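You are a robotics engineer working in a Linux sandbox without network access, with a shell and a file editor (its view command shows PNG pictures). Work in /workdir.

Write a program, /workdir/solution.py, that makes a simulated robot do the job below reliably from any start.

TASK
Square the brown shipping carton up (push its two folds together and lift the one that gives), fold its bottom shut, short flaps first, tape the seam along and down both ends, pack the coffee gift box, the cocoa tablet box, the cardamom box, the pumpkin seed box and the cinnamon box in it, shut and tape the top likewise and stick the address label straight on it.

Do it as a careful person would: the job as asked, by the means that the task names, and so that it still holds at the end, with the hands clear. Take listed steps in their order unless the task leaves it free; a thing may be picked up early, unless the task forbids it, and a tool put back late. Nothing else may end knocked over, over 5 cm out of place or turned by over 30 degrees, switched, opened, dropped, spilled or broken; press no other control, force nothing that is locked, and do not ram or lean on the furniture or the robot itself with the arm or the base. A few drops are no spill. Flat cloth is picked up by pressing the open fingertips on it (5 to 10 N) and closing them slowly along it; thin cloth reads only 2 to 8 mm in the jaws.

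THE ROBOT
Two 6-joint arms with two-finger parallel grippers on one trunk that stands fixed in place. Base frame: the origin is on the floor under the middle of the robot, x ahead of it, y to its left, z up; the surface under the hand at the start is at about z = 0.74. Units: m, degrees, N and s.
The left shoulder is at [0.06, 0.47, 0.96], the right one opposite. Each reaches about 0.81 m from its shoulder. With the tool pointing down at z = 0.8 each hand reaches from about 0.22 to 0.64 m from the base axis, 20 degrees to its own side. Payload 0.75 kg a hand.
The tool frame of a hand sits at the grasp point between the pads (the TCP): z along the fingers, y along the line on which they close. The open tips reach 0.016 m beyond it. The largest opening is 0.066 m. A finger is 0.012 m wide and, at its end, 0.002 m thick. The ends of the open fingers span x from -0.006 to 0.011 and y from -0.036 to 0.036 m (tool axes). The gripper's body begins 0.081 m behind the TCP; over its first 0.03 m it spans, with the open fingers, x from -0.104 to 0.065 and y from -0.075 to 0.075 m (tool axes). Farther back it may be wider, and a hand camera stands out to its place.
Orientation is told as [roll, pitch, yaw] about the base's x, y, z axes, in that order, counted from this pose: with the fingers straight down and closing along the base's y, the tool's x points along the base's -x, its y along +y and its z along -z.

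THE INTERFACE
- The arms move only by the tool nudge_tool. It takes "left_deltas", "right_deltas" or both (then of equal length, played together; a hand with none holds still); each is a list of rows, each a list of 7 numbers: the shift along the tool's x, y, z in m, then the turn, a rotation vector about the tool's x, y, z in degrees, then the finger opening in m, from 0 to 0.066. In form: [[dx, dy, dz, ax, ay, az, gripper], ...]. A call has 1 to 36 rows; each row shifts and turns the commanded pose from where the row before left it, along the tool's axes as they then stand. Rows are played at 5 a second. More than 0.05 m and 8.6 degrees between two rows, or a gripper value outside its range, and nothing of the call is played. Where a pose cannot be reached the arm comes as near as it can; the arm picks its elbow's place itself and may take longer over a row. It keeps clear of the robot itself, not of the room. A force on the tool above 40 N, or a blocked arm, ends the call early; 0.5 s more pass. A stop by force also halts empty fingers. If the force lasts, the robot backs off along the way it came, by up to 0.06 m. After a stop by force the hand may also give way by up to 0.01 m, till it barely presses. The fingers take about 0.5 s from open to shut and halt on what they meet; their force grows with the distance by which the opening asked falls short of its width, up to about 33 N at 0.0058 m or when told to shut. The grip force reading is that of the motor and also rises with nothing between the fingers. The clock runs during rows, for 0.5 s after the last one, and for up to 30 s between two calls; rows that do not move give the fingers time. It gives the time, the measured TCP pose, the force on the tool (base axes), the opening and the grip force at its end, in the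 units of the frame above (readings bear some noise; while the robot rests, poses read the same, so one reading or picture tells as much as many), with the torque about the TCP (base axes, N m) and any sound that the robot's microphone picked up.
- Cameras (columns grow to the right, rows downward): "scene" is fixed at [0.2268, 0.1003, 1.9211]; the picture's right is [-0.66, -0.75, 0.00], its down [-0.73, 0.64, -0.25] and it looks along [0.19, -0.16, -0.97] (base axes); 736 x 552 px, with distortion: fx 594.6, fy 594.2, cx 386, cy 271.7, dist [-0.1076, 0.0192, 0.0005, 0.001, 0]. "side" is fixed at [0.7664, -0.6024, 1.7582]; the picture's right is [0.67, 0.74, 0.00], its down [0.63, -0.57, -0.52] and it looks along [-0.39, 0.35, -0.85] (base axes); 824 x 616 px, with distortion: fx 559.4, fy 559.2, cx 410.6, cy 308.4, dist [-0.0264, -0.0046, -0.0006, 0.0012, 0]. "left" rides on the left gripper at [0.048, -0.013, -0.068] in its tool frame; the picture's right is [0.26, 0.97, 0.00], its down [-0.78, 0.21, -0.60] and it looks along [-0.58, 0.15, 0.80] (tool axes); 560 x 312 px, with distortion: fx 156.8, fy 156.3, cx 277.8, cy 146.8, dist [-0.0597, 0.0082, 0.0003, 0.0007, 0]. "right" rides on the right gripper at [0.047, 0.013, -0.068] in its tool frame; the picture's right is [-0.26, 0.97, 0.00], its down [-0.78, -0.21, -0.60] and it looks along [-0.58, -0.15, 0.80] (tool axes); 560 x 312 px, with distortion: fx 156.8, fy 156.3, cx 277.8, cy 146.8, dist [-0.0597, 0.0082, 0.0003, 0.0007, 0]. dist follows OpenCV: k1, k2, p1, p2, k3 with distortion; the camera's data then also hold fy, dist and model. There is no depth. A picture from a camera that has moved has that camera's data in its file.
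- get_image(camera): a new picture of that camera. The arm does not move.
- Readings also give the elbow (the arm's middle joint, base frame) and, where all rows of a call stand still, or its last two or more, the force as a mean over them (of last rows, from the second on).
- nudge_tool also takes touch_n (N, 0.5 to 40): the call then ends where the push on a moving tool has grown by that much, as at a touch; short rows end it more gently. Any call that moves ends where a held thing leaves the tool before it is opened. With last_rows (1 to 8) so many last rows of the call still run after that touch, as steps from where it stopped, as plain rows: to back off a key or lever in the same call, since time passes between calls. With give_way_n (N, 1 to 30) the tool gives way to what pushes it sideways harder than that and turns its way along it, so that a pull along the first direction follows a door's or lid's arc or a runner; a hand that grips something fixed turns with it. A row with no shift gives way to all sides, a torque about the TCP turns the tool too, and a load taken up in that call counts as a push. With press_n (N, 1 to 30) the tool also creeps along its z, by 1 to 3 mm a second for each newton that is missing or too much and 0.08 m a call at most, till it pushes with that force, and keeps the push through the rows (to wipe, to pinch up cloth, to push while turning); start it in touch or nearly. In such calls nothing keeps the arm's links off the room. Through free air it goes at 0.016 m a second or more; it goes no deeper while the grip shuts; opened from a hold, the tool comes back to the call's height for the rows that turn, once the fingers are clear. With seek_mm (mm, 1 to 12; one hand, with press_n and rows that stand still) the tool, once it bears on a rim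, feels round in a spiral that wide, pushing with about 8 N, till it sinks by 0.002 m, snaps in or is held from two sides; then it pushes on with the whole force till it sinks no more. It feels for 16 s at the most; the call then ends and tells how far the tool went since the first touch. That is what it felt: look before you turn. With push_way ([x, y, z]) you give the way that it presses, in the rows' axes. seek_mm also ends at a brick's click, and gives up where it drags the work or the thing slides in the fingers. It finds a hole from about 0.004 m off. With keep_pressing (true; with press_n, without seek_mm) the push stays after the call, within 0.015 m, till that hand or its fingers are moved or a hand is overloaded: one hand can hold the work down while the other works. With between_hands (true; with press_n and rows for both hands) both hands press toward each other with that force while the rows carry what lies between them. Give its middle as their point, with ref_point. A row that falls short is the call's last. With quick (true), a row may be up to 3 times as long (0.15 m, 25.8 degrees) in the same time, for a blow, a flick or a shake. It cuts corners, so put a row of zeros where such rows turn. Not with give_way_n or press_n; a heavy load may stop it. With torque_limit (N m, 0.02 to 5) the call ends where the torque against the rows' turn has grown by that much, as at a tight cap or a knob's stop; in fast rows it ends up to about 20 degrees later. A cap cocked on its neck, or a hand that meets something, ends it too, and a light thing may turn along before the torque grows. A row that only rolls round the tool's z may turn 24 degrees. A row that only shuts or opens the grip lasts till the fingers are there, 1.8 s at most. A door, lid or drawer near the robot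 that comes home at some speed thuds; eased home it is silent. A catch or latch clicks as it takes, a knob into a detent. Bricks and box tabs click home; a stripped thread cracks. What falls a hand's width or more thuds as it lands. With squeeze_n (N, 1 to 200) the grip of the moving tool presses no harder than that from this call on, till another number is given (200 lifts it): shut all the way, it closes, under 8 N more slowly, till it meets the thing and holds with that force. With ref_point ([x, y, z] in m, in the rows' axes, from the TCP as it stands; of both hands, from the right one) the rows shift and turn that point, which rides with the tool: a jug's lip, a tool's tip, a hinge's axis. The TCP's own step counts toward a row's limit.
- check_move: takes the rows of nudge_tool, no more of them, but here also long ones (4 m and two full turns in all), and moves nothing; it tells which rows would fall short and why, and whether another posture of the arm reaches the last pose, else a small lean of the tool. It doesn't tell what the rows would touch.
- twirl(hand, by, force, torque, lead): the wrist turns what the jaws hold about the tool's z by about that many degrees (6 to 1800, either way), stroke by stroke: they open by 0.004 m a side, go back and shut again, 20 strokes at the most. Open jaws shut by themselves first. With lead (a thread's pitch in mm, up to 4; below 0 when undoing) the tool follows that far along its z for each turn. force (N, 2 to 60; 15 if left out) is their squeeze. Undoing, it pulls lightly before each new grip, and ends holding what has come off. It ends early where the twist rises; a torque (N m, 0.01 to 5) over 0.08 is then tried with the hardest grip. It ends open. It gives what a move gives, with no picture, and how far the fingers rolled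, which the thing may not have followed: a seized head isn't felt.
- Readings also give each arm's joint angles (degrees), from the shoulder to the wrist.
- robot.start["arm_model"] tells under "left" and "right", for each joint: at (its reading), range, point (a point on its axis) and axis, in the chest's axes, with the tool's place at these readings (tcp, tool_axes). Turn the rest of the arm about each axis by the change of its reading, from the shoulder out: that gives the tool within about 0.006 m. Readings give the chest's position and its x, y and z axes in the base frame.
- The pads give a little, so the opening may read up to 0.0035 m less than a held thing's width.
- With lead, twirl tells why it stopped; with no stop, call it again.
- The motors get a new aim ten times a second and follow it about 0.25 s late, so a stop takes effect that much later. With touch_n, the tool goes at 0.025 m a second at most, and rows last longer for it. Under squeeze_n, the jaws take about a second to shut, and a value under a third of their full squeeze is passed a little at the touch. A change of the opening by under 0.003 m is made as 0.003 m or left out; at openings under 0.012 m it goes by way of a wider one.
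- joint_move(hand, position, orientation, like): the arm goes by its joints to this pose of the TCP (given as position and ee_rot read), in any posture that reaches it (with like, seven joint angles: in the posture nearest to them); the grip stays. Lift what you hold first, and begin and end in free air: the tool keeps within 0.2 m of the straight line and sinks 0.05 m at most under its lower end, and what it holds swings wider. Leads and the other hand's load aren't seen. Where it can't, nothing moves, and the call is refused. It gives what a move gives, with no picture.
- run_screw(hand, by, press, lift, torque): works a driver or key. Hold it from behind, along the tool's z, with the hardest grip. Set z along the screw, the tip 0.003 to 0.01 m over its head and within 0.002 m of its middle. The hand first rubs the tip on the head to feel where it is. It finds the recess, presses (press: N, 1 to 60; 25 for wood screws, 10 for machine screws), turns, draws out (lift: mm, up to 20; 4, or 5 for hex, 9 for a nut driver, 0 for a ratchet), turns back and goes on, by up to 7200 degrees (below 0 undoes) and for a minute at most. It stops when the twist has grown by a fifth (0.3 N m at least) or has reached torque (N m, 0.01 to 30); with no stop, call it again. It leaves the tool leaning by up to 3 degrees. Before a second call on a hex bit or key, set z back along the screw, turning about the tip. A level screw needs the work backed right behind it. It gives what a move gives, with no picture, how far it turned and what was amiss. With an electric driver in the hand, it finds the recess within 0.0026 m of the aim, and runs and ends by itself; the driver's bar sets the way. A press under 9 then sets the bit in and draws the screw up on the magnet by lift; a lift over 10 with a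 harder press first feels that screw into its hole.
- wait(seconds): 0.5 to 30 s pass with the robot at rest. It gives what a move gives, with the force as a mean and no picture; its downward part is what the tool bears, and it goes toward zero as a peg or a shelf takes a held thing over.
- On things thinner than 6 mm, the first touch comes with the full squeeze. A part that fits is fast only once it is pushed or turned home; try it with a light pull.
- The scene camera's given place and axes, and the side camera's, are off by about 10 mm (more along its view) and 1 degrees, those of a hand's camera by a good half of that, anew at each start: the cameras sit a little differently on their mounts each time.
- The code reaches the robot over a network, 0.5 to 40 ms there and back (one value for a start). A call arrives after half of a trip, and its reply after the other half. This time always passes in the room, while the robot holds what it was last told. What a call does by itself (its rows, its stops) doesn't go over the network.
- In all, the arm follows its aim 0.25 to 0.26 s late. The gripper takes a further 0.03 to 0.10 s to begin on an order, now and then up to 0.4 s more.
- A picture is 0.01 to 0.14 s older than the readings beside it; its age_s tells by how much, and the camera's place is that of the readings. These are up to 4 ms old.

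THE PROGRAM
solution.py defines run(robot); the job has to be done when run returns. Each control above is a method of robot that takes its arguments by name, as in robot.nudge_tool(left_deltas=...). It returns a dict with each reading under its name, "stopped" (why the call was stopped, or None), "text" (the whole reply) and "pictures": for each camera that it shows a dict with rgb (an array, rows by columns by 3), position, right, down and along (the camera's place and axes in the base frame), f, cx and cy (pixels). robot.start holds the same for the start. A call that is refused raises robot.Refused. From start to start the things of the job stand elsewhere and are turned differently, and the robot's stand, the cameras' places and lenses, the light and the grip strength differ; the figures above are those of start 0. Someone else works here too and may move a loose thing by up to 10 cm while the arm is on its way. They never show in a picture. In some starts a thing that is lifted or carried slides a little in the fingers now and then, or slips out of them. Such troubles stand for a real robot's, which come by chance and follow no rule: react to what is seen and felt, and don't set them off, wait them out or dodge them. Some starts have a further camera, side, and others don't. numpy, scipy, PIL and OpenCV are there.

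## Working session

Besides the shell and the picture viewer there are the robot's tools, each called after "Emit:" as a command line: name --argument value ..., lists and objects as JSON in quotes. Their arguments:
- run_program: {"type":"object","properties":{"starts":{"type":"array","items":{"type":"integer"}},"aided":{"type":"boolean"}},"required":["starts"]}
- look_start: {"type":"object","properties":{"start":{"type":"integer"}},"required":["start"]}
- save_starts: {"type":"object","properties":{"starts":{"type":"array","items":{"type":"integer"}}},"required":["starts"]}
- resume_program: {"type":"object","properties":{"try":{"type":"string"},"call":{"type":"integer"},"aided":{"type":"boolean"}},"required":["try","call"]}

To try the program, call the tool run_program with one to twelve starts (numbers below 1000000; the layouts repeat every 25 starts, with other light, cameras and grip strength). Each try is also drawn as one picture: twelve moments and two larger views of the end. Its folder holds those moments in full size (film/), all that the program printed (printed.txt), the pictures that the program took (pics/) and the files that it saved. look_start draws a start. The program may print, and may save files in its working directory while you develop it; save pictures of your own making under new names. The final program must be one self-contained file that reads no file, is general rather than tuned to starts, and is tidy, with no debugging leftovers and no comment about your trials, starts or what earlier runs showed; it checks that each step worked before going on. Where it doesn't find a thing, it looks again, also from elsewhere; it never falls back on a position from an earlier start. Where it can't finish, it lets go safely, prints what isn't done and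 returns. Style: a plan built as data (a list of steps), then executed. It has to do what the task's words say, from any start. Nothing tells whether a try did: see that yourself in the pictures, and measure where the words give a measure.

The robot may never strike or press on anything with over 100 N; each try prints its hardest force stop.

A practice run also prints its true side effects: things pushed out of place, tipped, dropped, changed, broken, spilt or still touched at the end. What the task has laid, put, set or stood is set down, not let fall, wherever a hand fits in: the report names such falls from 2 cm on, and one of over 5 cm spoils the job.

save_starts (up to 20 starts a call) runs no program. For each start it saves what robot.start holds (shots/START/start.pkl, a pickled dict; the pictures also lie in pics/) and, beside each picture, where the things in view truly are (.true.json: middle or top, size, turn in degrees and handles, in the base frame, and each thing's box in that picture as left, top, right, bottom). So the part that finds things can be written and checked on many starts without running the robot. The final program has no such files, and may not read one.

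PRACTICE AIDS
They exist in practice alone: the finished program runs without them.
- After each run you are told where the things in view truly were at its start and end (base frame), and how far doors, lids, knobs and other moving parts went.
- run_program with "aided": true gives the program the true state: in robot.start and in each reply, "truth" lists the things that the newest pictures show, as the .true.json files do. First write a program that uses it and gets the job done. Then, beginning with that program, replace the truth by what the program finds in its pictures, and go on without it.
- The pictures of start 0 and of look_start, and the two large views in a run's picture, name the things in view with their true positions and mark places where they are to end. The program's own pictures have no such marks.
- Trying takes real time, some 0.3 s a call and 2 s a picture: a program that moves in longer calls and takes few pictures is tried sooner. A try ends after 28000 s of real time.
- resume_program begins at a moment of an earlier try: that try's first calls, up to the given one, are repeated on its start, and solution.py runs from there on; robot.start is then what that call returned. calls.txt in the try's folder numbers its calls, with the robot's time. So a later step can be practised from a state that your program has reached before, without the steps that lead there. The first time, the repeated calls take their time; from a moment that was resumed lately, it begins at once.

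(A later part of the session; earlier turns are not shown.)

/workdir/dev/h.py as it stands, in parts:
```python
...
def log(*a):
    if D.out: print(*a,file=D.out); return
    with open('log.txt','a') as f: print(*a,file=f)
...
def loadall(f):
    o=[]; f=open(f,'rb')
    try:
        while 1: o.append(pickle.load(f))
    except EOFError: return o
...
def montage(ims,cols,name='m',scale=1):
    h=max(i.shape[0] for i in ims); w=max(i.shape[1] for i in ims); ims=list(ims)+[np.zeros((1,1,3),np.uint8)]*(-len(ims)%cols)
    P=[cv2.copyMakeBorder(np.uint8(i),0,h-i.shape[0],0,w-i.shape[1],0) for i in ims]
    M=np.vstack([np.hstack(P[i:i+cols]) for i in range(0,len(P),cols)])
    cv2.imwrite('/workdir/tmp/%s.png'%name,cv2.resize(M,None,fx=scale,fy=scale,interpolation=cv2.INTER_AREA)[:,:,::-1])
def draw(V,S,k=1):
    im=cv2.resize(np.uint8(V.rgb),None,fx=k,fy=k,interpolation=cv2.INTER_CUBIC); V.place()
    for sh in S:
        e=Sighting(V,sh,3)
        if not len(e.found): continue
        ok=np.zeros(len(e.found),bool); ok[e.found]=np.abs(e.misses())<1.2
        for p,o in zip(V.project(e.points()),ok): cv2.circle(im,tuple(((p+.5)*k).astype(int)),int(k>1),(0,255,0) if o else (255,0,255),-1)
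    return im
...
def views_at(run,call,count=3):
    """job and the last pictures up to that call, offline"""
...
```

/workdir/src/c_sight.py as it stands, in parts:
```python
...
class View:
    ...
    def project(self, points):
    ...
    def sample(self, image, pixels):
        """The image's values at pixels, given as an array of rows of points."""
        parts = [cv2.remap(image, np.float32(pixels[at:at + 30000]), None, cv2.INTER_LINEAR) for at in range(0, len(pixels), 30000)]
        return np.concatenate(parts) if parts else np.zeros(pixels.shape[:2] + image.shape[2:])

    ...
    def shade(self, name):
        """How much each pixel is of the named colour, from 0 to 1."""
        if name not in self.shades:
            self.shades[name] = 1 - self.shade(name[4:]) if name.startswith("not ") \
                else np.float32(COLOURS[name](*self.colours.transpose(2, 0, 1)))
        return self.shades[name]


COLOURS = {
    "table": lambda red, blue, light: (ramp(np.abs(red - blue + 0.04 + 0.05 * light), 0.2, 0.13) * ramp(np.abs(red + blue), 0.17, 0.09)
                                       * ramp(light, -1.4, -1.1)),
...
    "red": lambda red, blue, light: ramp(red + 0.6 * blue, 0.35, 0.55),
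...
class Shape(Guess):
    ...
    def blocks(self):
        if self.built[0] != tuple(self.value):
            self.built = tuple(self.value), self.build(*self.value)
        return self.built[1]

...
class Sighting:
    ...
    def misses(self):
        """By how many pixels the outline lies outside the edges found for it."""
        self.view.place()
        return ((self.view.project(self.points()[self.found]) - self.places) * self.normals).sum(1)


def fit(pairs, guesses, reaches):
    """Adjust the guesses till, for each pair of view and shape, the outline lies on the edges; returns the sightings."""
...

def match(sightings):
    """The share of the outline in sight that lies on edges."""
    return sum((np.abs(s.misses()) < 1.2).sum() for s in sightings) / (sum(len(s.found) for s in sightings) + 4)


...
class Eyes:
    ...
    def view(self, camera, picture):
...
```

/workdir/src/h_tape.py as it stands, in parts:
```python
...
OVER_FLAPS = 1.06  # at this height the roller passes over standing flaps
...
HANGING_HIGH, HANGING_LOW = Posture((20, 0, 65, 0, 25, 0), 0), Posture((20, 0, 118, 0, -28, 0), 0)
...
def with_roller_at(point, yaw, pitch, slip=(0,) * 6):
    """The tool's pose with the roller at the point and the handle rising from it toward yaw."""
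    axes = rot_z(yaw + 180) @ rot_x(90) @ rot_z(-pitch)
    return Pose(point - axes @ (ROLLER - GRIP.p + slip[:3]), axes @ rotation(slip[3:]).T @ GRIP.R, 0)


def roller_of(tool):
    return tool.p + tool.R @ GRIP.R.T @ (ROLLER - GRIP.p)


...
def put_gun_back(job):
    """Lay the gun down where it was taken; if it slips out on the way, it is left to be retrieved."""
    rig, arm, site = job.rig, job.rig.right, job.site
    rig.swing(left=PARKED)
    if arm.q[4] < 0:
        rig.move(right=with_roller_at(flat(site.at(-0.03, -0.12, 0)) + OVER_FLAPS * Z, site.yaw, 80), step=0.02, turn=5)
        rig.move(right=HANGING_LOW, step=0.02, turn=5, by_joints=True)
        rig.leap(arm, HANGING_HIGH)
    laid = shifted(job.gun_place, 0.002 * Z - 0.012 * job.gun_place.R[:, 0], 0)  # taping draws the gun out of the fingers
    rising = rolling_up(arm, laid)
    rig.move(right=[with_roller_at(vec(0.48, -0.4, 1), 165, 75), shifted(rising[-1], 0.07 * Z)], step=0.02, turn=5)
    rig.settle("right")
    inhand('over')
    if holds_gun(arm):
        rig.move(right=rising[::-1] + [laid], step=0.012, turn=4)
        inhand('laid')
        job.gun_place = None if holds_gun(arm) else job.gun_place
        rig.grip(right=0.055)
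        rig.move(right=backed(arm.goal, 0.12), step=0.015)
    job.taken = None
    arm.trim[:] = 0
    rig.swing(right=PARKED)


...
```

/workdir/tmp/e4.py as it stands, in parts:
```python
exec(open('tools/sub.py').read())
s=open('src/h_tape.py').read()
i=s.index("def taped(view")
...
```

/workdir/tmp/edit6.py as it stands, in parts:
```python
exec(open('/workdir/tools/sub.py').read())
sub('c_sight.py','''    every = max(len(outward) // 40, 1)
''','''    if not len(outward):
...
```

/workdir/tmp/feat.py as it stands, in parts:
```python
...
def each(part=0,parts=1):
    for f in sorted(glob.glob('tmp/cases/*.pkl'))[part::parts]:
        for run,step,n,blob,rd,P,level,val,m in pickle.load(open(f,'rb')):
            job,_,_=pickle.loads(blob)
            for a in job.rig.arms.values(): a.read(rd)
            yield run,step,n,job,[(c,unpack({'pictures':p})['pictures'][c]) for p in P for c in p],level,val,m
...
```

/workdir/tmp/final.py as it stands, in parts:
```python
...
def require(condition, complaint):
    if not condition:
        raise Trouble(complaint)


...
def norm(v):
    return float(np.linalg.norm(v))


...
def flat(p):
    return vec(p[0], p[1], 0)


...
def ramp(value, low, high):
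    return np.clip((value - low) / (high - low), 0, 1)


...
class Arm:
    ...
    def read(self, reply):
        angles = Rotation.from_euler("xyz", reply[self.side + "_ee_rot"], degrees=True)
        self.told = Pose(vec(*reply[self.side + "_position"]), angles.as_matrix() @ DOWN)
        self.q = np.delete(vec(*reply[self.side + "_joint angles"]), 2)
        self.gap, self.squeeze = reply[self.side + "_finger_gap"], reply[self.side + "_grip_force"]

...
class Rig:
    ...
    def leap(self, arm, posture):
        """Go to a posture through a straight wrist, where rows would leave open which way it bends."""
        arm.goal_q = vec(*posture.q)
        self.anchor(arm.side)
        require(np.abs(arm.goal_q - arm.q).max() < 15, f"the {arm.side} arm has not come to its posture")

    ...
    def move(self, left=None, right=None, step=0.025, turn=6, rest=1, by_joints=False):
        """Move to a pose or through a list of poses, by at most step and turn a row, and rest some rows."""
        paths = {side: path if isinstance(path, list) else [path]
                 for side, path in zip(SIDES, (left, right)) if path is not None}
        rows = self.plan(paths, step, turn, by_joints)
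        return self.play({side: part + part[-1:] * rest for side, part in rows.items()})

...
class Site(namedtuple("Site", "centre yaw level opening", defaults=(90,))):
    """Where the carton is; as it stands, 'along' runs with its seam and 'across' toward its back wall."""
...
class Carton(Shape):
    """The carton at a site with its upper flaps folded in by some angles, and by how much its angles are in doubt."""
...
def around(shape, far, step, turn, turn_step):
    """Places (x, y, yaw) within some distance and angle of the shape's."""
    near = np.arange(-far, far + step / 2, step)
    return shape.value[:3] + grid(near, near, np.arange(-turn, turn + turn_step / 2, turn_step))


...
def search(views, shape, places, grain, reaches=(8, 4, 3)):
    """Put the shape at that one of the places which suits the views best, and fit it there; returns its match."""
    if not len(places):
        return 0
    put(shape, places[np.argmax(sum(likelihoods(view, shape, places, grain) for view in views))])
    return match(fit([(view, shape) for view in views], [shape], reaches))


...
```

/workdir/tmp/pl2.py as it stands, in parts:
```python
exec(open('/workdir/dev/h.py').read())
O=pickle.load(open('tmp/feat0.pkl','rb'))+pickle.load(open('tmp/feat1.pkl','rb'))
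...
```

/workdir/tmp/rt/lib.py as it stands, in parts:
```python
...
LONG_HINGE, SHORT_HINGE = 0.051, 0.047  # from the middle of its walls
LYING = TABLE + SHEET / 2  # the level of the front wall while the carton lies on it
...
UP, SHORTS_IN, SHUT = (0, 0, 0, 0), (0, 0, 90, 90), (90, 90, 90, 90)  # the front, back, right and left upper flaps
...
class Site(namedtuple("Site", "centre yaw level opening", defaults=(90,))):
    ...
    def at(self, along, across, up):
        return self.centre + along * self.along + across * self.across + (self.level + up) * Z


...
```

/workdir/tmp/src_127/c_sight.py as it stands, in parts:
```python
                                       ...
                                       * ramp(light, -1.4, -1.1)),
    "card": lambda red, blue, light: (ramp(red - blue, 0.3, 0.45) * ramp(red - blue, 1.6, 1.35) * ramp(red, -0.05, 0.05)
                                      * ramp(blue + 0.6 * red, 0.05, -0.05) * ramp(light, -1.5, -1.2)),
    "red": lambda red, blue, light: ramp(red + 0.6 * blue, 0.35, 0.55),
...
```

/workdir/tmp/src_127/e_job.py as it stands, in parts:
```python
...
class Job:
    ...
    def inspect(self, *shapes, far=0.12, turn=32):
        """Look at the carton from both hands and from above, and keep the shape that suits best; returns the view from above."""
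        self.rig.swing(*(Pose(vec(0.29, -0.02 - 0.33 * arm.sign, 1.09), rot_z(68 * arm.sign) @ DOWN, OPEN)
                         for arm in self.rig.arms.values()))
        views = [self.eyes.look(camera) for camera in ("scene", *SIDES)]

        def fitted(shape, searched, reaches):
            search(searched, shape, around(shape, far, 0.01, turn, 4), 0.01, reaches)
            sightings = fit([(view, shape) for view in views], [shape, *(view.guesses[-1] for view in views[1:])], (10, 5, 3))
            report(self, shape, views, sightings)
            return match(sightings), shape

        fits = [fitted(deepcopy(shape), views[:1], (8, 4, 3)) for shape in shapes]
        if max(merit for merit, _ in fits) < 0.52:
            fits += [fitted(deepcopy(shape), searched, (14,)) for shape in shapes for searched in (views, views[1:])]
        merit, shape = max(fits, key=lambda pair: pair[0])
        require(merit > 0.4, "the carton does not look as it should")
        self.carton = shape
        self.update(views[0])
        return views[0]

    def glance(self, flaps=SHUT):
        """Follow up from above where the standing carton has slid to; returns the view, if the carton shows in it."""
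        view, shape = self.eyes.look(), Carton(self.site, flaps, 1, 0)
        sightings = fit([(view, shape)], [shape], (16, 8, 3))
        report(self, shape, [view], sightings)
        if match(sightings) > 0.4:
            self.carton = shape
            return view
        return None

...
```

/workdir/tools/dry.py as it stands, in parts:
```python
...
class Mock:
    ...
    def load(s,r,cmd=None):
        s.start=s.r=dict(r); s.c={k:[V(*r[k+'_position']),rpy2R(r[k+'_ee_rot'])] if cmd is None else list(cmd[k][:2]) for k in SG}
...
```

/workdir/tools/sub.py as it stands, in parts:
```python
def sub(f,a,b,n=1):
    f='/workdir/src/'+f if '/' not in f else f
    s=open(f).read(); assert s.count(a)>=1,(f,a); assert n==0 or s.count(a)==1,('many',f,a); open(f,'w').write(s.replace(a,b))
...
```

```bash
cd /workdir; grep -n '"card"\|"not card"' src/*.py | cut -c1-200; cat > tmp/e5.py <<'E'
exec(open('tools/sub.py').read())
sub('c_sight.py','''(ramp(red - blue, 0.3, 0.45) * ramp(red - blue, 1.6, 1.35) * ramp(red, -0.05, 0.05)
                                      * ramp(blue + 0.6 * red, 0.05, -0.05) * ramp(light, -1.5, -1.2)),''','''(ramp(red - blue + 0.3 * np.minimum(light, 0), 0.25, 0.38) * ramp(red - blue, 1.7, 1.45)
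                                      * ramp(red, -0.05, 0.05) * ramp(blue + 0.6 * red, 0.05, -0.05) * ramp(light, -2.3, -2)),''')
E
grep -q "np.minimum(light, 0), 0.25" src/c_sight.py || python tmp/e5.py; grep -n -A1 '"card": lambda' src/c_sight.py
cat > tmp/ev_insp2.py <<'E'
import sys; part=int(sys.argv[1]); sys.argv=sys.argv[:1]
exec(open('/workdir/tmp/feat.py').read())
NEW=COLOURS['card']; OLD=lambda red,blue,light:(ramp(red-blue,.3,.45)*ramp(red-blue,1.6,1.35)*ramp(red,-.05,.05)*ramp(blue+.6*red,.05,-.05)*ramp(light,-1.5,-1.2))
rng=np.random.default_rng(part); O=[]
for run,step,n,job,P,level,val,m in each(part,2):
    if len(P)==1 and ('pack' in step or rng.random()<.6) and m>.6: continue
    if len(P)==3 and step not in('stand_carton_up','square_carton') and rng.random()<.5: continue
    views=[job.eyes.view(c,p) for c,p in P]; o=[]
    dv=rng.uniform(-1,1,4)*((.04,.04,8,10 if step in('stand_carton_up','square_carton','open_carton') else 0) if len(P)==3 else (.008,.008,2,0))
    for f in(OLD,NEW):
        COLOURS['card']=f
        for v in views:
            v.shades={'clear':v.shades['clear']}
            if v.arm: v.guesses[-1].value[:]=0
        v=val.copy(); v[:4]+=dv; site=Site(flat(v),v[2],level,v[3])
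        if len(P)==3:
            sh=Carton(site,np.round(v[4:]/90)*90,wall_doubt=8 if dv[3] else 3); search(views[:1],sh,around(sh,.12,.01,32,4),.01,(8,4,3))
            k=match(fit([(w,sh) for w in views],[sh,*(w.guesses[-1] for w in views[1:])],(10,5,3)))
        else: sh=Carton(site,v[4:],1,0); k=match(fit([(views[0],sh)],[sh],(16,8,3)))
        e=sh.value-val; o+=[k,norm(e[:2])*1000,abs(e[2]),abs(e[3])]
    O.append((run,step,n,len(P),level,o))
pickle.dump(O,open('tmp/ins%d.pkl'%part,'wb'))
E
time (python tmp/ev_insp2.py 0 & python tmp/ev_insp2.py 1; wait)
python - <<'E'
import pickle,numpy as np
O=pickle.load(open('/workdir/tmp/ins0.pkl','rb'))+pickle.load(open('/workdir/tmp/ins1.pkl','rb'))
for st in sorted({(o[1],o[3]) for o in O}):
    A=np.array([o[5] for o in O if (o[1],o[3])==st]); bad=lambda a:int(((a[:,1]>6)|(a[:,2]>2.5)|(a[:,3]>4)).sum())
    print('%-26s'%st[0],st[1],len(A),'old min %.2f med %.2f bad %d | new min %.2f med %.2f bad %d'%(A[:,0].min(),np.median(A[:,0]),bad(A[:,:4]),A[:,4].min(),np.median(A[:,4]),bad(A[:,4:])))
for o in O:
    if o[5][4]<.55 or o[5][5]>6 or o[5][6]>2.5 or o[5][7]>4: print(o[:3],np.round(o[5],2))
E
```

```text
src/c_sight.py:108:    "card": lambda red, blue, light: (ramp(red - blue, 0.3, 0.45) * ramp(red - blue, 1.6, 1.35) * ramp(red, -0.05, 0.05)
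src/d_things.py:80:        super().__init__(partial(placed_carton, site.level), ("card", "table" if lies else "not card"),
src/g_fold.py:31:    log('lid', len(points), len(points) and evidence(view, "card", points[None])[0])
src/g_fold.py:32:    return len(points) < 10 or evidence(view, "card", points[None])[0] > 0.65
src/j_label.py:94:    label = Shape(partial(lying_label, z=site.level + LONG_HINGE + SHEET / 2), ("not card", "card"),
108:    "card": lambda red, blue, light: (ramp(red - blue + 0.3 * np.minimum(light, 0), 0.25, 0.38) * ramp(red - blue, 1.7, 1.45)
109-                                      * ramp(red, -0.05, 0.05) * ramp(blue + 0.6 * red, 0.05, -0.05) * ramp(light, -2.3, -2)),
check_tape                 1 33 old min 0.72 med 0.88 bad 0 | new min 0.71 med 0.87 bad 0
fold_bottom_short_flaps    3 19 old min 0.64 med 0.76 bad 0 | new min 0.65 med 0.77 bad 0
fold_long_flaps            1 39 old min 0.50 med 0.88 bad 0 | new min 0.47 med 0.88 bad 0
fold_top_short_flaps       1 23 old min 0.65 med 0.85 bad 0 | new min 0.65 med 0.87 bad 0
make_room                  3 7 old min 0.64 med 0.92 bad 0 | new min 0.64 med 0.92 bad 0
move_carton                3 55 old min 0.63 med 0.84 bad 0 | new min 0.62 med 0.84 bad 0
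open_carton                3 29 old min 0.48 med 0.85 bad 0 | new min 0.48 med 0.85 bad 0
review                     3 12 old min 0.82 med 0.88 bad 0 | new min 0.83 med 0.90 bad 0
roll_carton                3 20 old min 0.77 med 0.87 bad 0 | new min 0.75 med 0.88 bad 0
rub_label                  1 13 old min 0.66 med 0.86 bad 0 | new min 0.65 med 0.86 bad 0
square_carton              3 43 old min 0.55 med 0.66 bad 0 | new min 0.58 med 0.67 bad 0
stand_carton_up            3 44 old min 0.16 med 0.62 bad 3 | new min 0.52 med 0.65 bad 0
stick_label                1 13 old min 0.69 med 0.88 bad 0 | new min 0.67 med 0.88 bad 0
tape_far_end               1 75 old min 0.45 med 0.84 bad 0 | new min 0.43 med 0.86 bad 0
tape_seam                  1 43 old min 0.52 med 0.75 bad 0 | new min 0.51 med 0.78 bad 0
('121_start3022', 'tape_far_end', 142) [0.57 0.68 0.   0.29 0.49 0.59 0.24 0.28]
('127_start4008', 'open_carton', 58) [0.53 0.37 0.08 0.37 0.53 0.37 0.08 0.37]
('130_start4012', 'stand_carton_up', 58) [2.80e-01 5.24e+01 4.40e-01 6.84e+00 5.40e-01 1.92e+00 3.00e-02 1.13e+00]
('130_start4022', 'tape_far_end', 147) [0.45 0.56 0.11 0.82 0.43 0.84 0.08 1.01]
('130_start4022', 'fold_long_flaps', 183) [0.5  0.63 0.16 0.13 0.47 0.7  0.17 0.17]
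('130_start4022', 'tape_far_end', 206) [0.57 0.34 0.47 0.05 0.53 0.34 0.42 0.09]
('130_start4022', 'tape_far_end', 213) [0.54 0.82 0.12 0.   0.48 1.81 0.26 0.04]
('118_start5', 'tape_seam', 397) [0.55 0.12 0.21 0.22 0.55 0.36 0.17 0.69]
('127_start4001', 'open_carton', 47) [0.48 0.53 0.36 0.07 0.48 0.46 0.39 0.09]
('127_start4005', 'tape_seam', 158) [0.52 0.24 0.24 0.35 0.51 0.29 0.24 0.3 ]
('130_start4021', 'stand_carton_up', 61) [0.41 0.71 0.44 0.04 0.52 1.99 0.27 0.35]
real	6m24.443s
user	11m6.469s
sys	0m47.978s
```

```bash
cd /workdir; cat > tmp/v2.py <<'E'
exec(open('/workdir/dev/h.py').read())
ims=[]
for run,n in(('130_start4022',147),('127_start4001',45)):
    job,V=views_at(run,n,1); v=V[0]
    c=Carton(job.site,SHUT,1,0) if n==147 else Carton(Site(job.site.centre,job.site.yaw,LYING,28),wall_doubt=12)
    if n!=147: search([v],c,around(c,.12,.01,32,4),.01)
    print(match(fit([(v,c)],[c],(16,8,3))))
    a=draw(v,[c],2); b=cv2.resize(np.uint8(v.shade('card')*255),None,fx=2,fy=2)[...,None].repeat(3,2)
    p=(v.project(c.blocks[:,0]).mean(0)*2).astype(int); x,y=np.clip(p-(260,190),0,None)
    ims+=[a[y:y+380,x:x+520],b[y:y+380,x:x+520]]
    if n==147: print(v.sample(v.colours,v.project(np.array([c.site.at(a,s,LONG_HINGE) for a in(-.08,0,.1) for s in(-.07,.07)]))[None]).round(2))
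montage(ims,2)
E
python tmp/v2.py; for r in 130_start4013:411 130_start4022:478; do awk -v n=${r#*:} '$1=="MARK"&&$2==n{p=1} p{print; if(++k>8) exit}' runs/${r%:*}/log.txt | cut -c1-150; done; awk '$1=="MARK"&&$3=="tape_near_end"{k=0;p=1} p{print; if(++k>9) p=0}' runs/130_start4012/log.txt | tail -10| cut -c1-150
```

```text
0.37894736842105264
[[[ 0.28 -0.43  0.18]
  [ 0.28 -0.45  0.15]
  [ 0.3  -0.45  0.11]
  [ 0.31 -0.46  0.08]
  [ 0.18 -0.17 -1.07]
  [ 0.2  -0.16 -1.12]]]
0.4662756598240469
MARK 411 tape_near_end
 412 want [145  60] 30 true [159  -4  56] al 32 ax [1 0] lag [ 1  1 -1] slid [-1  0] -0.4 fl 90 90 90 90 rips 1
 413 want [139  38] 30 true [140  -1  47] al 29 ax [ 0 -1] lag [10  2  6] slid [-1  0] -0.4 fl 90 90 90 90 rips 1
 414 want [139  38] 30 true [138  -1  49] al 27 ax [ 0 -1] lag [14  1  5] slid [-1  0] -0.4 fl 90 90 90 90 rips 0
 415 want [139  22] 30 true [139  -2  48] al 24 ax [ 0 -1] lag [19  1 12] slid [-1  0] -0.4 fl 90 90 90 90 rips 0
 416 want [139   6] 30 true [139  -1  45] al 21 ax [ 1 -2] lag [24  1 16] slid [-3  0] 0.1 fl 90 90 90 90 rips 0
 417 want [139  18] 38 true [139  -1  49] al 29 ax [ 1 -1] lag [19  2  7] slid [-3  0] 0.2 fl 90 90 90 90 rips 0
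 418 want [139  15] 46 true [138  -2  51] al 37 ax [2 0] lag [21  3 14] slid [-3  0] 0.2 fl 90 90 90 90 rips 0
 419 want [139  12] 52 true [138  -1  52] al 43 ax [2 0] lag [21  3 21] slid [-3  0] 0.2 fl 90 90 90 90 rips 0
MARK 478 tape_near_end
 479 want [145  60] 30 true [154  -8  55] al 34 ax [1 1] lag [-4 -1 -1] slid [-1  2] -0.4 fl 90 90 90 rips 1
 480 want [139  38] 30 true [139  -6  48] al 30 ax [1 1] lag [11  0  5] slid [-1  2] -0.4 fl 90 90 90 rips 1
 481 want [139  38] 30 true [139  -4  48] al 30 ax [0 0] lag [13 -1  6] slid [-1  2] -0.4 fl 90 90 90 rips 0
 482 want [139  22] 30 true [139  -6  47] al 26 ax [2 0] lag [18 -1 10] slid [-2  2] 0.0 fl 90 90 90 rips 0
 483 want [139   6] 30 true [140  -4  46] al 22 ax [3 0] lag [22  0 13] slid [-5  2] 0.7 fl 90 90 90 rips 0
 484 want [139  18] 38 true [139  -3  48] al 31 ax [1 1] lag [17 -1  6] slid [-5  2] 0.6 fl 90 90 90 rips 0
 485 want [139  15] 46 true [138  -3  51] al 38 ax [2 1] lag [19  0 13] slid [-5  2] 0.6 fl 90 90 90 rips 0
 486 want [139  12] 52 true [136  -6  52] al 44 ax [3 1] lag [20  0 19] slid [-5  2] 0.6 fl 90 90 90 rips 0
MARK 372 tape_near_end
 373 want [145  60] 30 true [163   5  53] al 34 ax [0 1] lag [-2  1  0] slid [-6  0] 0.5 fl 90 90 90 rips 1
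 374 want [139  38] 30 true [140   5  40] al 30 ax [0 1] lag [5 1 2] slid [-6  0] 0.5 fl 90 90 90 rips 0
 375 want [139  38] 30 true [141   5  39] al 30 ax [0 1] lag [8 1 3] slid [-6  0] 0.5 fl 90 90 90 rips 1
 376 want [139  22] 30 true [140   4  25] al 29 ax [0 1] lag [8 0 3] slid [-6  0] 0.5 fl 90 90 90 rips 1
 377 want [139   6] 30 true [140   4  10] al 29 ax [1 1] lag [8 1 4] slid [-6  0] 0.5 fl 90 90 90 rips 1
 378 want [139  18] 38 true [140   5  13] al 38 ax [-1  2] lag [ 3  1 -8] slid [-6  0] 0.5 fl 90 90 90 rips 0
 379 want [139  15] 46 true [139   3  14] al 45 ax [0 2] lag [ 3  1 -5] slid [-6  0] 0.5 fl 90 90 90 rips 0
SND 380 snap
 380 want [139  12] 52 true [139   2  11] al 51 ax [0 2] lag [ 3  1 -4] slid [-6  0] 0.4 fl 90 90 90 rips 0
```

View /workdir/tmp/m.png

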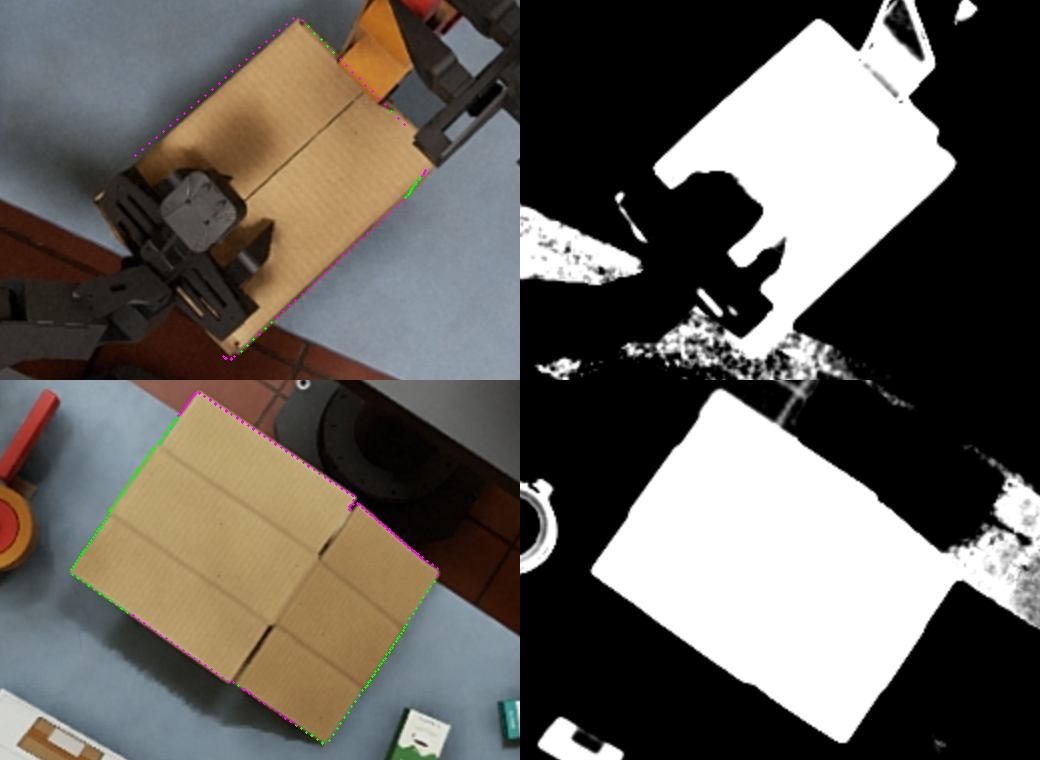

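```bash
cd /workdir; cat > tmp/e6.py <<'E'
exec(open('tools/sub.py').read())
sub('c_sight.py','''def match(sightings):
    """The share of the outline in sight that lies on edges."""
    return sum((np.abs(s.misses()) < 1.2).sum()''','''def match(sightings, within=1.2):
    """The share of the outline in sight that lies on edges, to within so many pixels."""
    return sum((np.abs(s.misses()) < within).sum()''')
sub('e_job.py','''        if match(sightings) > 0.4:
            self.carton = shape''','''        if match(sightings, 2.5) > 0.45:
            self.carton = shape''')
sub('e_job.py','require(merit > 0.4, "the carton does not','require(merit > 0.34, "the carton does not')
E
python tmp/e6.py
cat > tmp/near.py <<'E'
import glob,re,numpy as np
O=[]
for f in sorted(glob.glob('/workdir/runs/1[1-9][0-9]_start*/log.txt')):
    L=open(f).read().split('\n')
    for i,l in enumerate(L):
        if l.startswith('MARK') and l.endswith('tape_near_end'):
            R=[]
            for x in L[i+1:]:
                if x.startswith('MARK'): break
                m=re.match(r' *\d+ want \[(.*?)\] (\d+) true \[(.*?)\] al (\S+) ax \[(.*?)\] lag \[(.*?)\] slid \[(.*?)\]',x)
                if m: R.append(np.array((' '.join(m.groups())).split(),float))
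            if len(R)>4: O.append((f.split('/')[3],l.split()[1],R[0],R[1],min(r[5] for r in R[1:6])))
A=np.array([np.r_[o[2][3:12],o[3][3:12],o[4]] for o in O]); np.set_printoptions(linewidth=200,suppress=True)
print(len(O)); print(np.percentile(A,[2,10,50,90,98],axis=0).round())
for o,a in sorted(zip(O,A),key=lambda p:-p[1][11])[:14]: print(o[0],o[1],a.astype(int))
E
python tmp/near.py; grep -n "def rolled" -A14 dev/h.py | cut -c1-260; grep -n "def gun_truth" -A14 dev/truth.py | cut -c1-200; python - <<'E'
import json,glob
for t in json.load(open(glob.glob('/workdir/shots/0/pics/*scene*.true.json')[0])):
    if 'gun' in t['name'] or 'tape' in t['name']: print(t)
E
```

```text
145
[[151. -11.  41.  32.  -3.  -1.  -5.  -3.  -4. 138. -12.  26.  29.  -3.  -1.   1.  -4.  -1.  -5.]
 [154.  -9.  46.  32.  -2.   0.  -4.  -2.  -3. 139.  -9.  31.  30.  -2.  -1.   3.  -3.   0.  -1.]
 [159.  -2.  51.  34.   0.   1.  -2.   1.   0. 140.  -1.  38.  31.  -1.   1.   7.   0.   3.   8.]
 [164.   4.  55.  36.   1.   2.   0.   2.   2. 141.   5.  42.  33.   1.   2.  10.   2.   5.  14.]
 [166.   7.  57.  37.   2.   3.   1.   3.   3. 142.   8.  48.  34.   2.   3.  11.   3.   7.  38.]]
118_start1005 158 [114   1  70  24   1   1  -1   2   7  84   0  70  17   2   0   0   3  10  69]
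121_start3004 396 [149  -9  53  32   2  -1  -6  -3  -2 139  -7  49  29   2  -2  12  -4   8  18]
121_start3010 161 [155   3  57  32   0   0  -3   2   0 139   5  48  29  -1   0   7   0   7  16]
130_start4020 415 [158  -4  53  33   0   0  -3  -1  -1 139  -2  48  29  -1  -1   9  -2   7  24]
130_start4022 478 [154  -8  55  34   1   1  -4  -1  -1 139  -6  48  30   1   1  11   0   5  46]
130_start4013 411 [159  -4  56  32   1   0   1   1  -1 140  -1  47  29   0  -1  10   2   6  45]
111_start6 390 [162  -5  51  34   0  -1   2   3   0 141  -5  44  30   0  -1   8   2   4  12]
121_start3022 155 [156   2  55  34   2   1  -3  -2  -1 139   5  44  31   0   0   8  -3   5  13]
121_start3022 403 [156  -3  54  34   1   1  -1   0  -2 140  -3  44  31   0   0  10   0   3  13]
130_start4019 422 [156   2  57  34   0   1  -1   0   0 140   1  44  31   0   1  10  -1   4  12]
127_start4008 403 [164  -2  45  36  -1   2  -3   0  -2 141   1  43  33  -2   1   4   1   2  11]
130_start4019 157 [159  -3  53  34  -1   3  -1  -1  -4 139  -3  43  31  -2   2   7  -3  -2  13]
114_start19 417 [155 -10  47  32   0   3  -3  -2  -2 140  -9  42  29  -2   3  10  -3   4  11]
116_start22 425 [157 -11  55  34   1   2  -1  -1   0 141  -9  42  31   0   1   9   0   5  13]
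171:def rolled(tag,want):
172-    r,G=truegun(); C=ct(); a=D.job.rig.right; site=D.job.site
173-    if r is None or not C: return
174-    t=heading(yaw_of(C['R'][:,1])); t=t*np.sign(t@site.along); M=np.array([t,np.cross(t,Z),Z]); x=-G[:,0]
175-    log(tag,D.n,'want',mm(want[:2]),want[2],'true',mm(M@(r-C['c'])),'al %.0f'%np.degrees(np.arctan2(x[2],x@t)),'ax',np.degrees(M@G[:,2])[[0,2]].round().astype(int),'lag',mm(M@a.lag),'slid',mm(M@(C['c']-site.centre))[:2],'%.1f'%wrap(yaw_of(t)-site.yaw),'fl'
176-lib.rolled=rolled; D.mute=True
177-def boxlog(name,arm,tag):
178-    if D.dry: return
179-    t=D.truth.get(name); C=ct(); site=D.job.site; M=np.array([site.along,site.across,Z]); o=[]
180-    if t:
181-        c=mine(t['centre']); P=arm.pose
182-        o=['hand',mm((c-P.p)@P.R),'tilt',t.get('tilt')]+(['at',mm(M@(c-site.centre-FLOOR*Z)),'yaw %.0f'%wrap(t['yaw']-90+yaw_of(D.gauge[0][:,0])-site.yaw,180)] if tag!='lifted' else [])
183-    if C and tag not in('lifted','over'): o+=['slid',mm(M@(C['c']-site.centre))[:2],*['%s=%.0f'%(k,v) for k,v in C['fl'].items() if k[1]=='t' and abs(v)>3]]
184-    log('  ',name[:4],tag,D.n,*o,'lag',mm(M@arm.lag),'gap',arm.gap)
185-lib.boxlog=boxlog
43:def gun_truth(T):
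44-    t=T.get('red tape gun')
45-    if not t: return None
46-    c=np.array(t['centre']); h=np.array(t['handles'][0]); return dict(c=c,h=h,d=(c-h)/np.linalg.norm(c-h),tilt=t['tilt'],yaw=t['yaw'],z=t['foot_top_z'])Traceback (most recent call last):
  File "<stdin>", line 3, in <module>
TypeError: string indices must be integers, not 'str'
```

```bash
cd /workdir; python - <<'E'
exec(open('/workdir/dev/h.py').read())
for run,a,b in(('130_start4022',492,502),('130_start4013',425,433),('130_start4012',380,388)):
    print(run)
    for n,k,r in loadall('runs/%s/replies.pkl'%run):
        if a<=n<=b and r and 'right_position' in r: print(' ',n,k,np.round(np.delete(r['right_joint angles'],2)),r['right_position'],r['right_finger_gap'],(r['stopped'] or '')[:40])
E
grep -A12 "MARK.*tape_near_end" runs/117_start1/log.txt | grep want | head -8 | cut -c1-120
```

```text
130_start4022
  492 nudge_tool [ 78.   1. 125.  22. -32. -52.] [0.2016, 0.0141, 1.0668] 0.0219 
  493 nudge_tool [ 78.   1. 124.  22. -32. -52.] [0.2018, 0.0145, 1.068] 0.0219 
  494 nudge_tool [ 78.   0. 124.  22. -31. -52.] [0.2018, 0.0143, 1.0692] 0.0219 
  495 nudge_tool [ 78.   0. 124.  22. -31. -52.] [0.2018, 0.0146, 1.0701] 0.0219 
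  496 nudge_tool [ 78.   0. 124.  22. -31. -52.] [0.2017, 0.0146, 1.071] 0.0219 
  497 nudge_tool [  78.   -9.  104.   92.   -9. -124.] [0.1935, 0.0221, 1.2204] 0.0219 
  498 nudge_tool [  78.   -9.  104.   92.   -9. -124.] [0.1938, 0.0216, 1.2236] 0.0219 
  499 nudge_tool [  78.   -9.  103.   92.   -9. -124.] [0.1938, 0.0215, 1.2246] 0.0219 
  500 nudge_tool [  78.   -9.  103.   96.   -9. -128.] [0.1936, 0.0214, 1.2246] 0.0219 
  501 nudge_tool [  78.   -9.  103.   96.   -9. -128.] [0.1939, 0.0213, 1.2253] 0.0219 
  502 nudge_tool [  78.   -9.  103.   96.   -9. -128.] [0.194, 0.021, 1.2264] 0.0219 
130_start4013
  425 nudge_tool [ 82.   5. 121.  24. -37. -56.] [0.1819, 0.039, 1.071] 0.022 
  426 nudge_tool [ 82.   5. 121.  24. -37. -56.] [0.1815, 0.0394, 1.0725] 0.022 
  427 nudge_tool [ 82.   5. 121.  24. -37. -56.] [0.1814, 0.0394, 1.0735] 0.022 
  428 nudge_tool [ 82.   5. 121.  24. -37. -56.] [0.1817, 0.0395, 1.0744] 0.022 
  429 nudge_tool [ 82.   5. 121.  24. -37. -56.] [0.1812, 0.0398, 1.0758] 0.022 
  430 nudge_tool [  82.   -6.  102.   67.  -14. -102.] [0.1773, 0.0416, 1.2271] 0.022 
  431 nudge_tool [  82.   -6.  102.   67.  -14. -102.] [0.1773, 0.0413, 1.2298] 0.022 
  432 nudge_tool [ 35. -17. 110. -85. -33.  68.] [0.3536, -0.1295, 1.2505] 0.022 
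  433 nudge_tool [ 24. -14. 106. -87. -44.  75.] [0.3969, -0.1714, 1.2541] 0.022 
130_start4012
  380 nudge_tool [ 76.  22. 126.  -0. -58. -50.] [0.1868, 0.0427, 0.9667] 0.0229 
  381 nudge_tool [ 81.   7. 120.  10. -39. -47.] [0.1663, 0.0517, 1.0731] 0.0229 
  382 nudge_tool [ 81.   7. 120.  10. -39. -47.] [0.1661, 0.0517, 1.0739] 0.0229 
  383 nudge_tool [ 81.   7. 120.  10. -39. -47.] [0.1658, 0.0518, 1.0762] 0.0229 
  384 nudge_tool [ 26. -12. 105. -89. -48.  73.] [0.3818, -0.1507, 1.245] 0.0216 
  385 nudge_tool [ 20.   0. 118.  -0. -28.   0.] [0.5552, -0.2924, 1.1187] 0.0216 
  386 joint_move [20.  0. 65. -1. 25.  1.] [0.5639, -0.2885, 1.3792] 0.0216 
  387 nudge_tool [  -5.   24.  109.   80.   96. -159.] [0.4349, -0.309, 0.996] 0.0216 
  388 nudge_tool [  -5.   24.  109.   81.   97. -160.] [0.4348, -0.3087, 0.9973] 0.0216 
 160 want [145  60] 30 true [159  -7  41] al 35 ax [-1  1] lag [-3  1 -2] slid [-2  1] -0.1 fl 90 90 rips 1
 161 want [139  38] 30 true [139  -7  26] al 33 ax [-1  1] lag [3 0 1] slid [-2  1] -0.1 fl 90 90 rips 0
 162 want [139  38] 30 true [139  -7  22] al 34 ax [-1  0] lag [7 0 1] slid [-2  1] -0.1 fl 90 90 rips 1
 163 want [139  22] 30 true [140  -5   7] al 34 ax [-2  0] lag [8 0 3] slid [-2  1] -0.1 fl 90 90 rips 1
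 164 want [139   6] 30 true [138  -7  -7] al 33 ax [-1  0] lag [8 0 3] slid [-2  1] -0.1 fl 90 90 rips 0
 165 want [139   6] 30 true [140  -7  -8] al 34 ax [-1  0] lag [9 0 3] slid [-2  1] -0.1 fl 90 90 rips 0
 166 want [139  18] 38 true [140 -10  -6] al 41 ax [-1  1] lag [  2   0 -12] slid [-2  2] -0.1 fl 90 90 rips 0
 167 want [139  15] 46 true [139 -11  -3] al 48 ax [0 1] lag [ 2  1 -8] slid [-2  2] -0.1 fl 90 90 rips 0
```

```bash
cd /workdir; cat > tmp/e7.py <<'E'
exec(open('tools/sub.py').read())
sub('h_tape.py','''    if arm.q[4] < 0:
        rig.move(right=with_roller_at(flat(site.at(-0.03, -0.12, 0)) + OVER_FLAPS * Z, site.yaw, 80), step=0.02, turn=5)
        rig.move(right=HANGING_LOW, step=0.02, turn=5, by_joints=True)
        rig.leap(arm, HANGING_HIGH)
''','''    if arm.q[4] < 0 and roller_of(arm.pose)[2] < OVER_FLAPS - 0.03:
        rig.move(right=with_roller_at(flat(site.at(-0.03, -0.12, 0)) + OVER_FLAPS * Z, site.yaw, 80), step=0.02, turn=5)
        rig.move(right=HANGING_LOW, step=0.02, turn=5, by_joints=True)
    if arm.q[4] < 45:
        rig.leap(arm, HANGING_HIGH)
''')
E
python tmp/e7.py; for r in 130_start4017 130_start4023 130_start4012; do echo $r; awk '$1=="MARK"&&$3=="tape_seam"&&!d{p=1;d=1} p{print; if(++k>8) p=0}' runs/$r/log.txt | cut -c1-110; done; echo; grep -c "MARK.*tape_seam" runs/1[1-3][0-9]_*/log.txt | awk -F: '{s+=$2} END{print s}'; for f in runs/1[1-3][0-9]_*/log.txt; do awk -v f=$f '$1=="MARK"{m=$3} $1=="SND"&&/snap/&&m!="tape_near_end"&&m!="let_go"{getline x; print f,m,substr(x,1,100)}' $f; done
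```

```text
130_start4017
MARK 149 tape_seam
 153 want [-60  70] 69.0 true [-43   2  70] al 74 ax [-3 -1] lag [-3  2  6] slid [-2  0] 0.6 fl 90 90 rips 0
SND 154 snap rip
 154 want [-60  70] 69.0 true [-42   5  70] al 73 ax [-3 -2] lag [-1  2  9] slid [-2  0] 0.6 fl 90 90 rips 1
 155 want [-29  70] 62.0 true [-10   3  71] al 67 ax [-3 -1] lag [-2  1 11] slid [-2  0] 0.6 fl 90 90 rips 1
 156 want [ 2 70] 55.0 true [18  3 71] al 59 ax [-2 -1] lag [-2  2 13] slid [-2  0] 0.6 fl 90 90 rips 2
 157 want [33 70] 48.0 true [49  6 71] al 53 ax [-3 -1] lag [-2  1 16] slid [-2  0] 0.6 fl 90 90 rips 1
 158 want [64 70] 41.0 true [80  5 69] al 46 ax [-2 -1] lag [-2  2 16] slid [-2  0] 0.6 fl 90 90 rips 1
 159 want [95 70] 34.0 true [108   7  69] al 38 ax [-2 -1] lag [-2  2 16] slid [-2  0] 0.6 fl 90 90 rips 2
130_start4023
MARK 148 tape_seam
 152 want [-60  70] 69.0 true [-49   1  71] al 72 ax [-3 -1] lag [-4  1  5] slid [-4  1] 0.0 fl 90 90 rips 1
 153 want [-29  70] 62.0 true [-15   4  71] al 65 ax [-3 -1] lag [-2  2  6] slid [-4  1] 0.0 fl 90 90 rips 0
SND 154 snap rip
 154 want [-29  70] 62.0 true [-15   4  71] al 64 ax [-3 -1] lag [-1  1 10] slid [-4  1] 0.0 fl 90 90 rips 1
 155 want [ 2 70] 55.0 true [17  3 70] al 58 ax [-3 -1] lag [-2  1 11] slid [-4  1] 0.0 fl 90 90 rips 1
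 156 want [33 70] 48.0 true [48  2 70] al 51 ax [-3 -1] lag [-2  0 13] slid [-4  1] 0.0 fl 90 90 rips 2
 157 want [64 70] 41.0 true [78  3 70] al 43 ax [-3 -1] lag [-2 -1 13] slid [-4  1] -0.0 fl 90 90 rips 1
 158 want [95 70] 34.0 true [104   2  71] al 35 ax [-3  0] lag [-3  1 11] slid [-4  1] -0.1 fl 90 90 rips 2
130_start4012
MARK 141 tape_seam
 145 want [-60  70] 69.0 true [-48   0  71] al 71 ax [-1 -2] lag [-3 -1  6] slid [-3  0] 0.2 fl 90 90 rips 1
 146 want [-29  70] 62.0 true [-15   2  71] al 64 ax [-1 -2] lag [-2 -1  7] slid [-3  0] 0.1 fl 90 90 rips 2
 147 want [ 2 70] 55.0 true [16  0 71] al 58 ax [-1 -2] lag [-2 -1  9] slid [-3  0] 0.1 fl 90 90 rips 1
 148 want [33 70] 48.0 true [46  3 71] al 50 ax [-1 -2] lag [-2 -2 10] slid [-3  0] 0.1 fl 90 90 rips 2
 149 want [64 70] 41.0 true [77  2 70] al 43 ax [-1 -2] lag [-2 -1 11] slid [-3  0] 0.1 fl 90 90 rips 1
 150 want [95 70] 34.0 true [104   2  71] al 35 ax [-1 -1] lag [-3 -1 10] slid [-3  0] 0.1 fl 90 90 rips 2
  seen 151 [423 -23] [159  93  90  90  90  90] err [-3  1] yaw 0.2 th 0.9 match 0.86
done 1s 151  th=92 c [426 -24 876] yaw=158.4 tilt=0 roll=0 bb=90 fb=90 lb=92 rb=92 lag [ 5 -4 22] [ 2 -2 10]

145
runs/130_start4017/log.txt tape_seam  154 want [-60  70] 69.0 true [-42   5  70] al 73 ax [-3 -2] lag [-1  2  9] slid [-2  0] 0.6 fl 90 9
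runs/130_start4023/log.txt tape_seam  154 want [-29  70] 62.0 true [-15   4  71] al 64 ax [-3 -1] lag [-1  1 10] slid [-4  1] 0.0 fl 90 9
```

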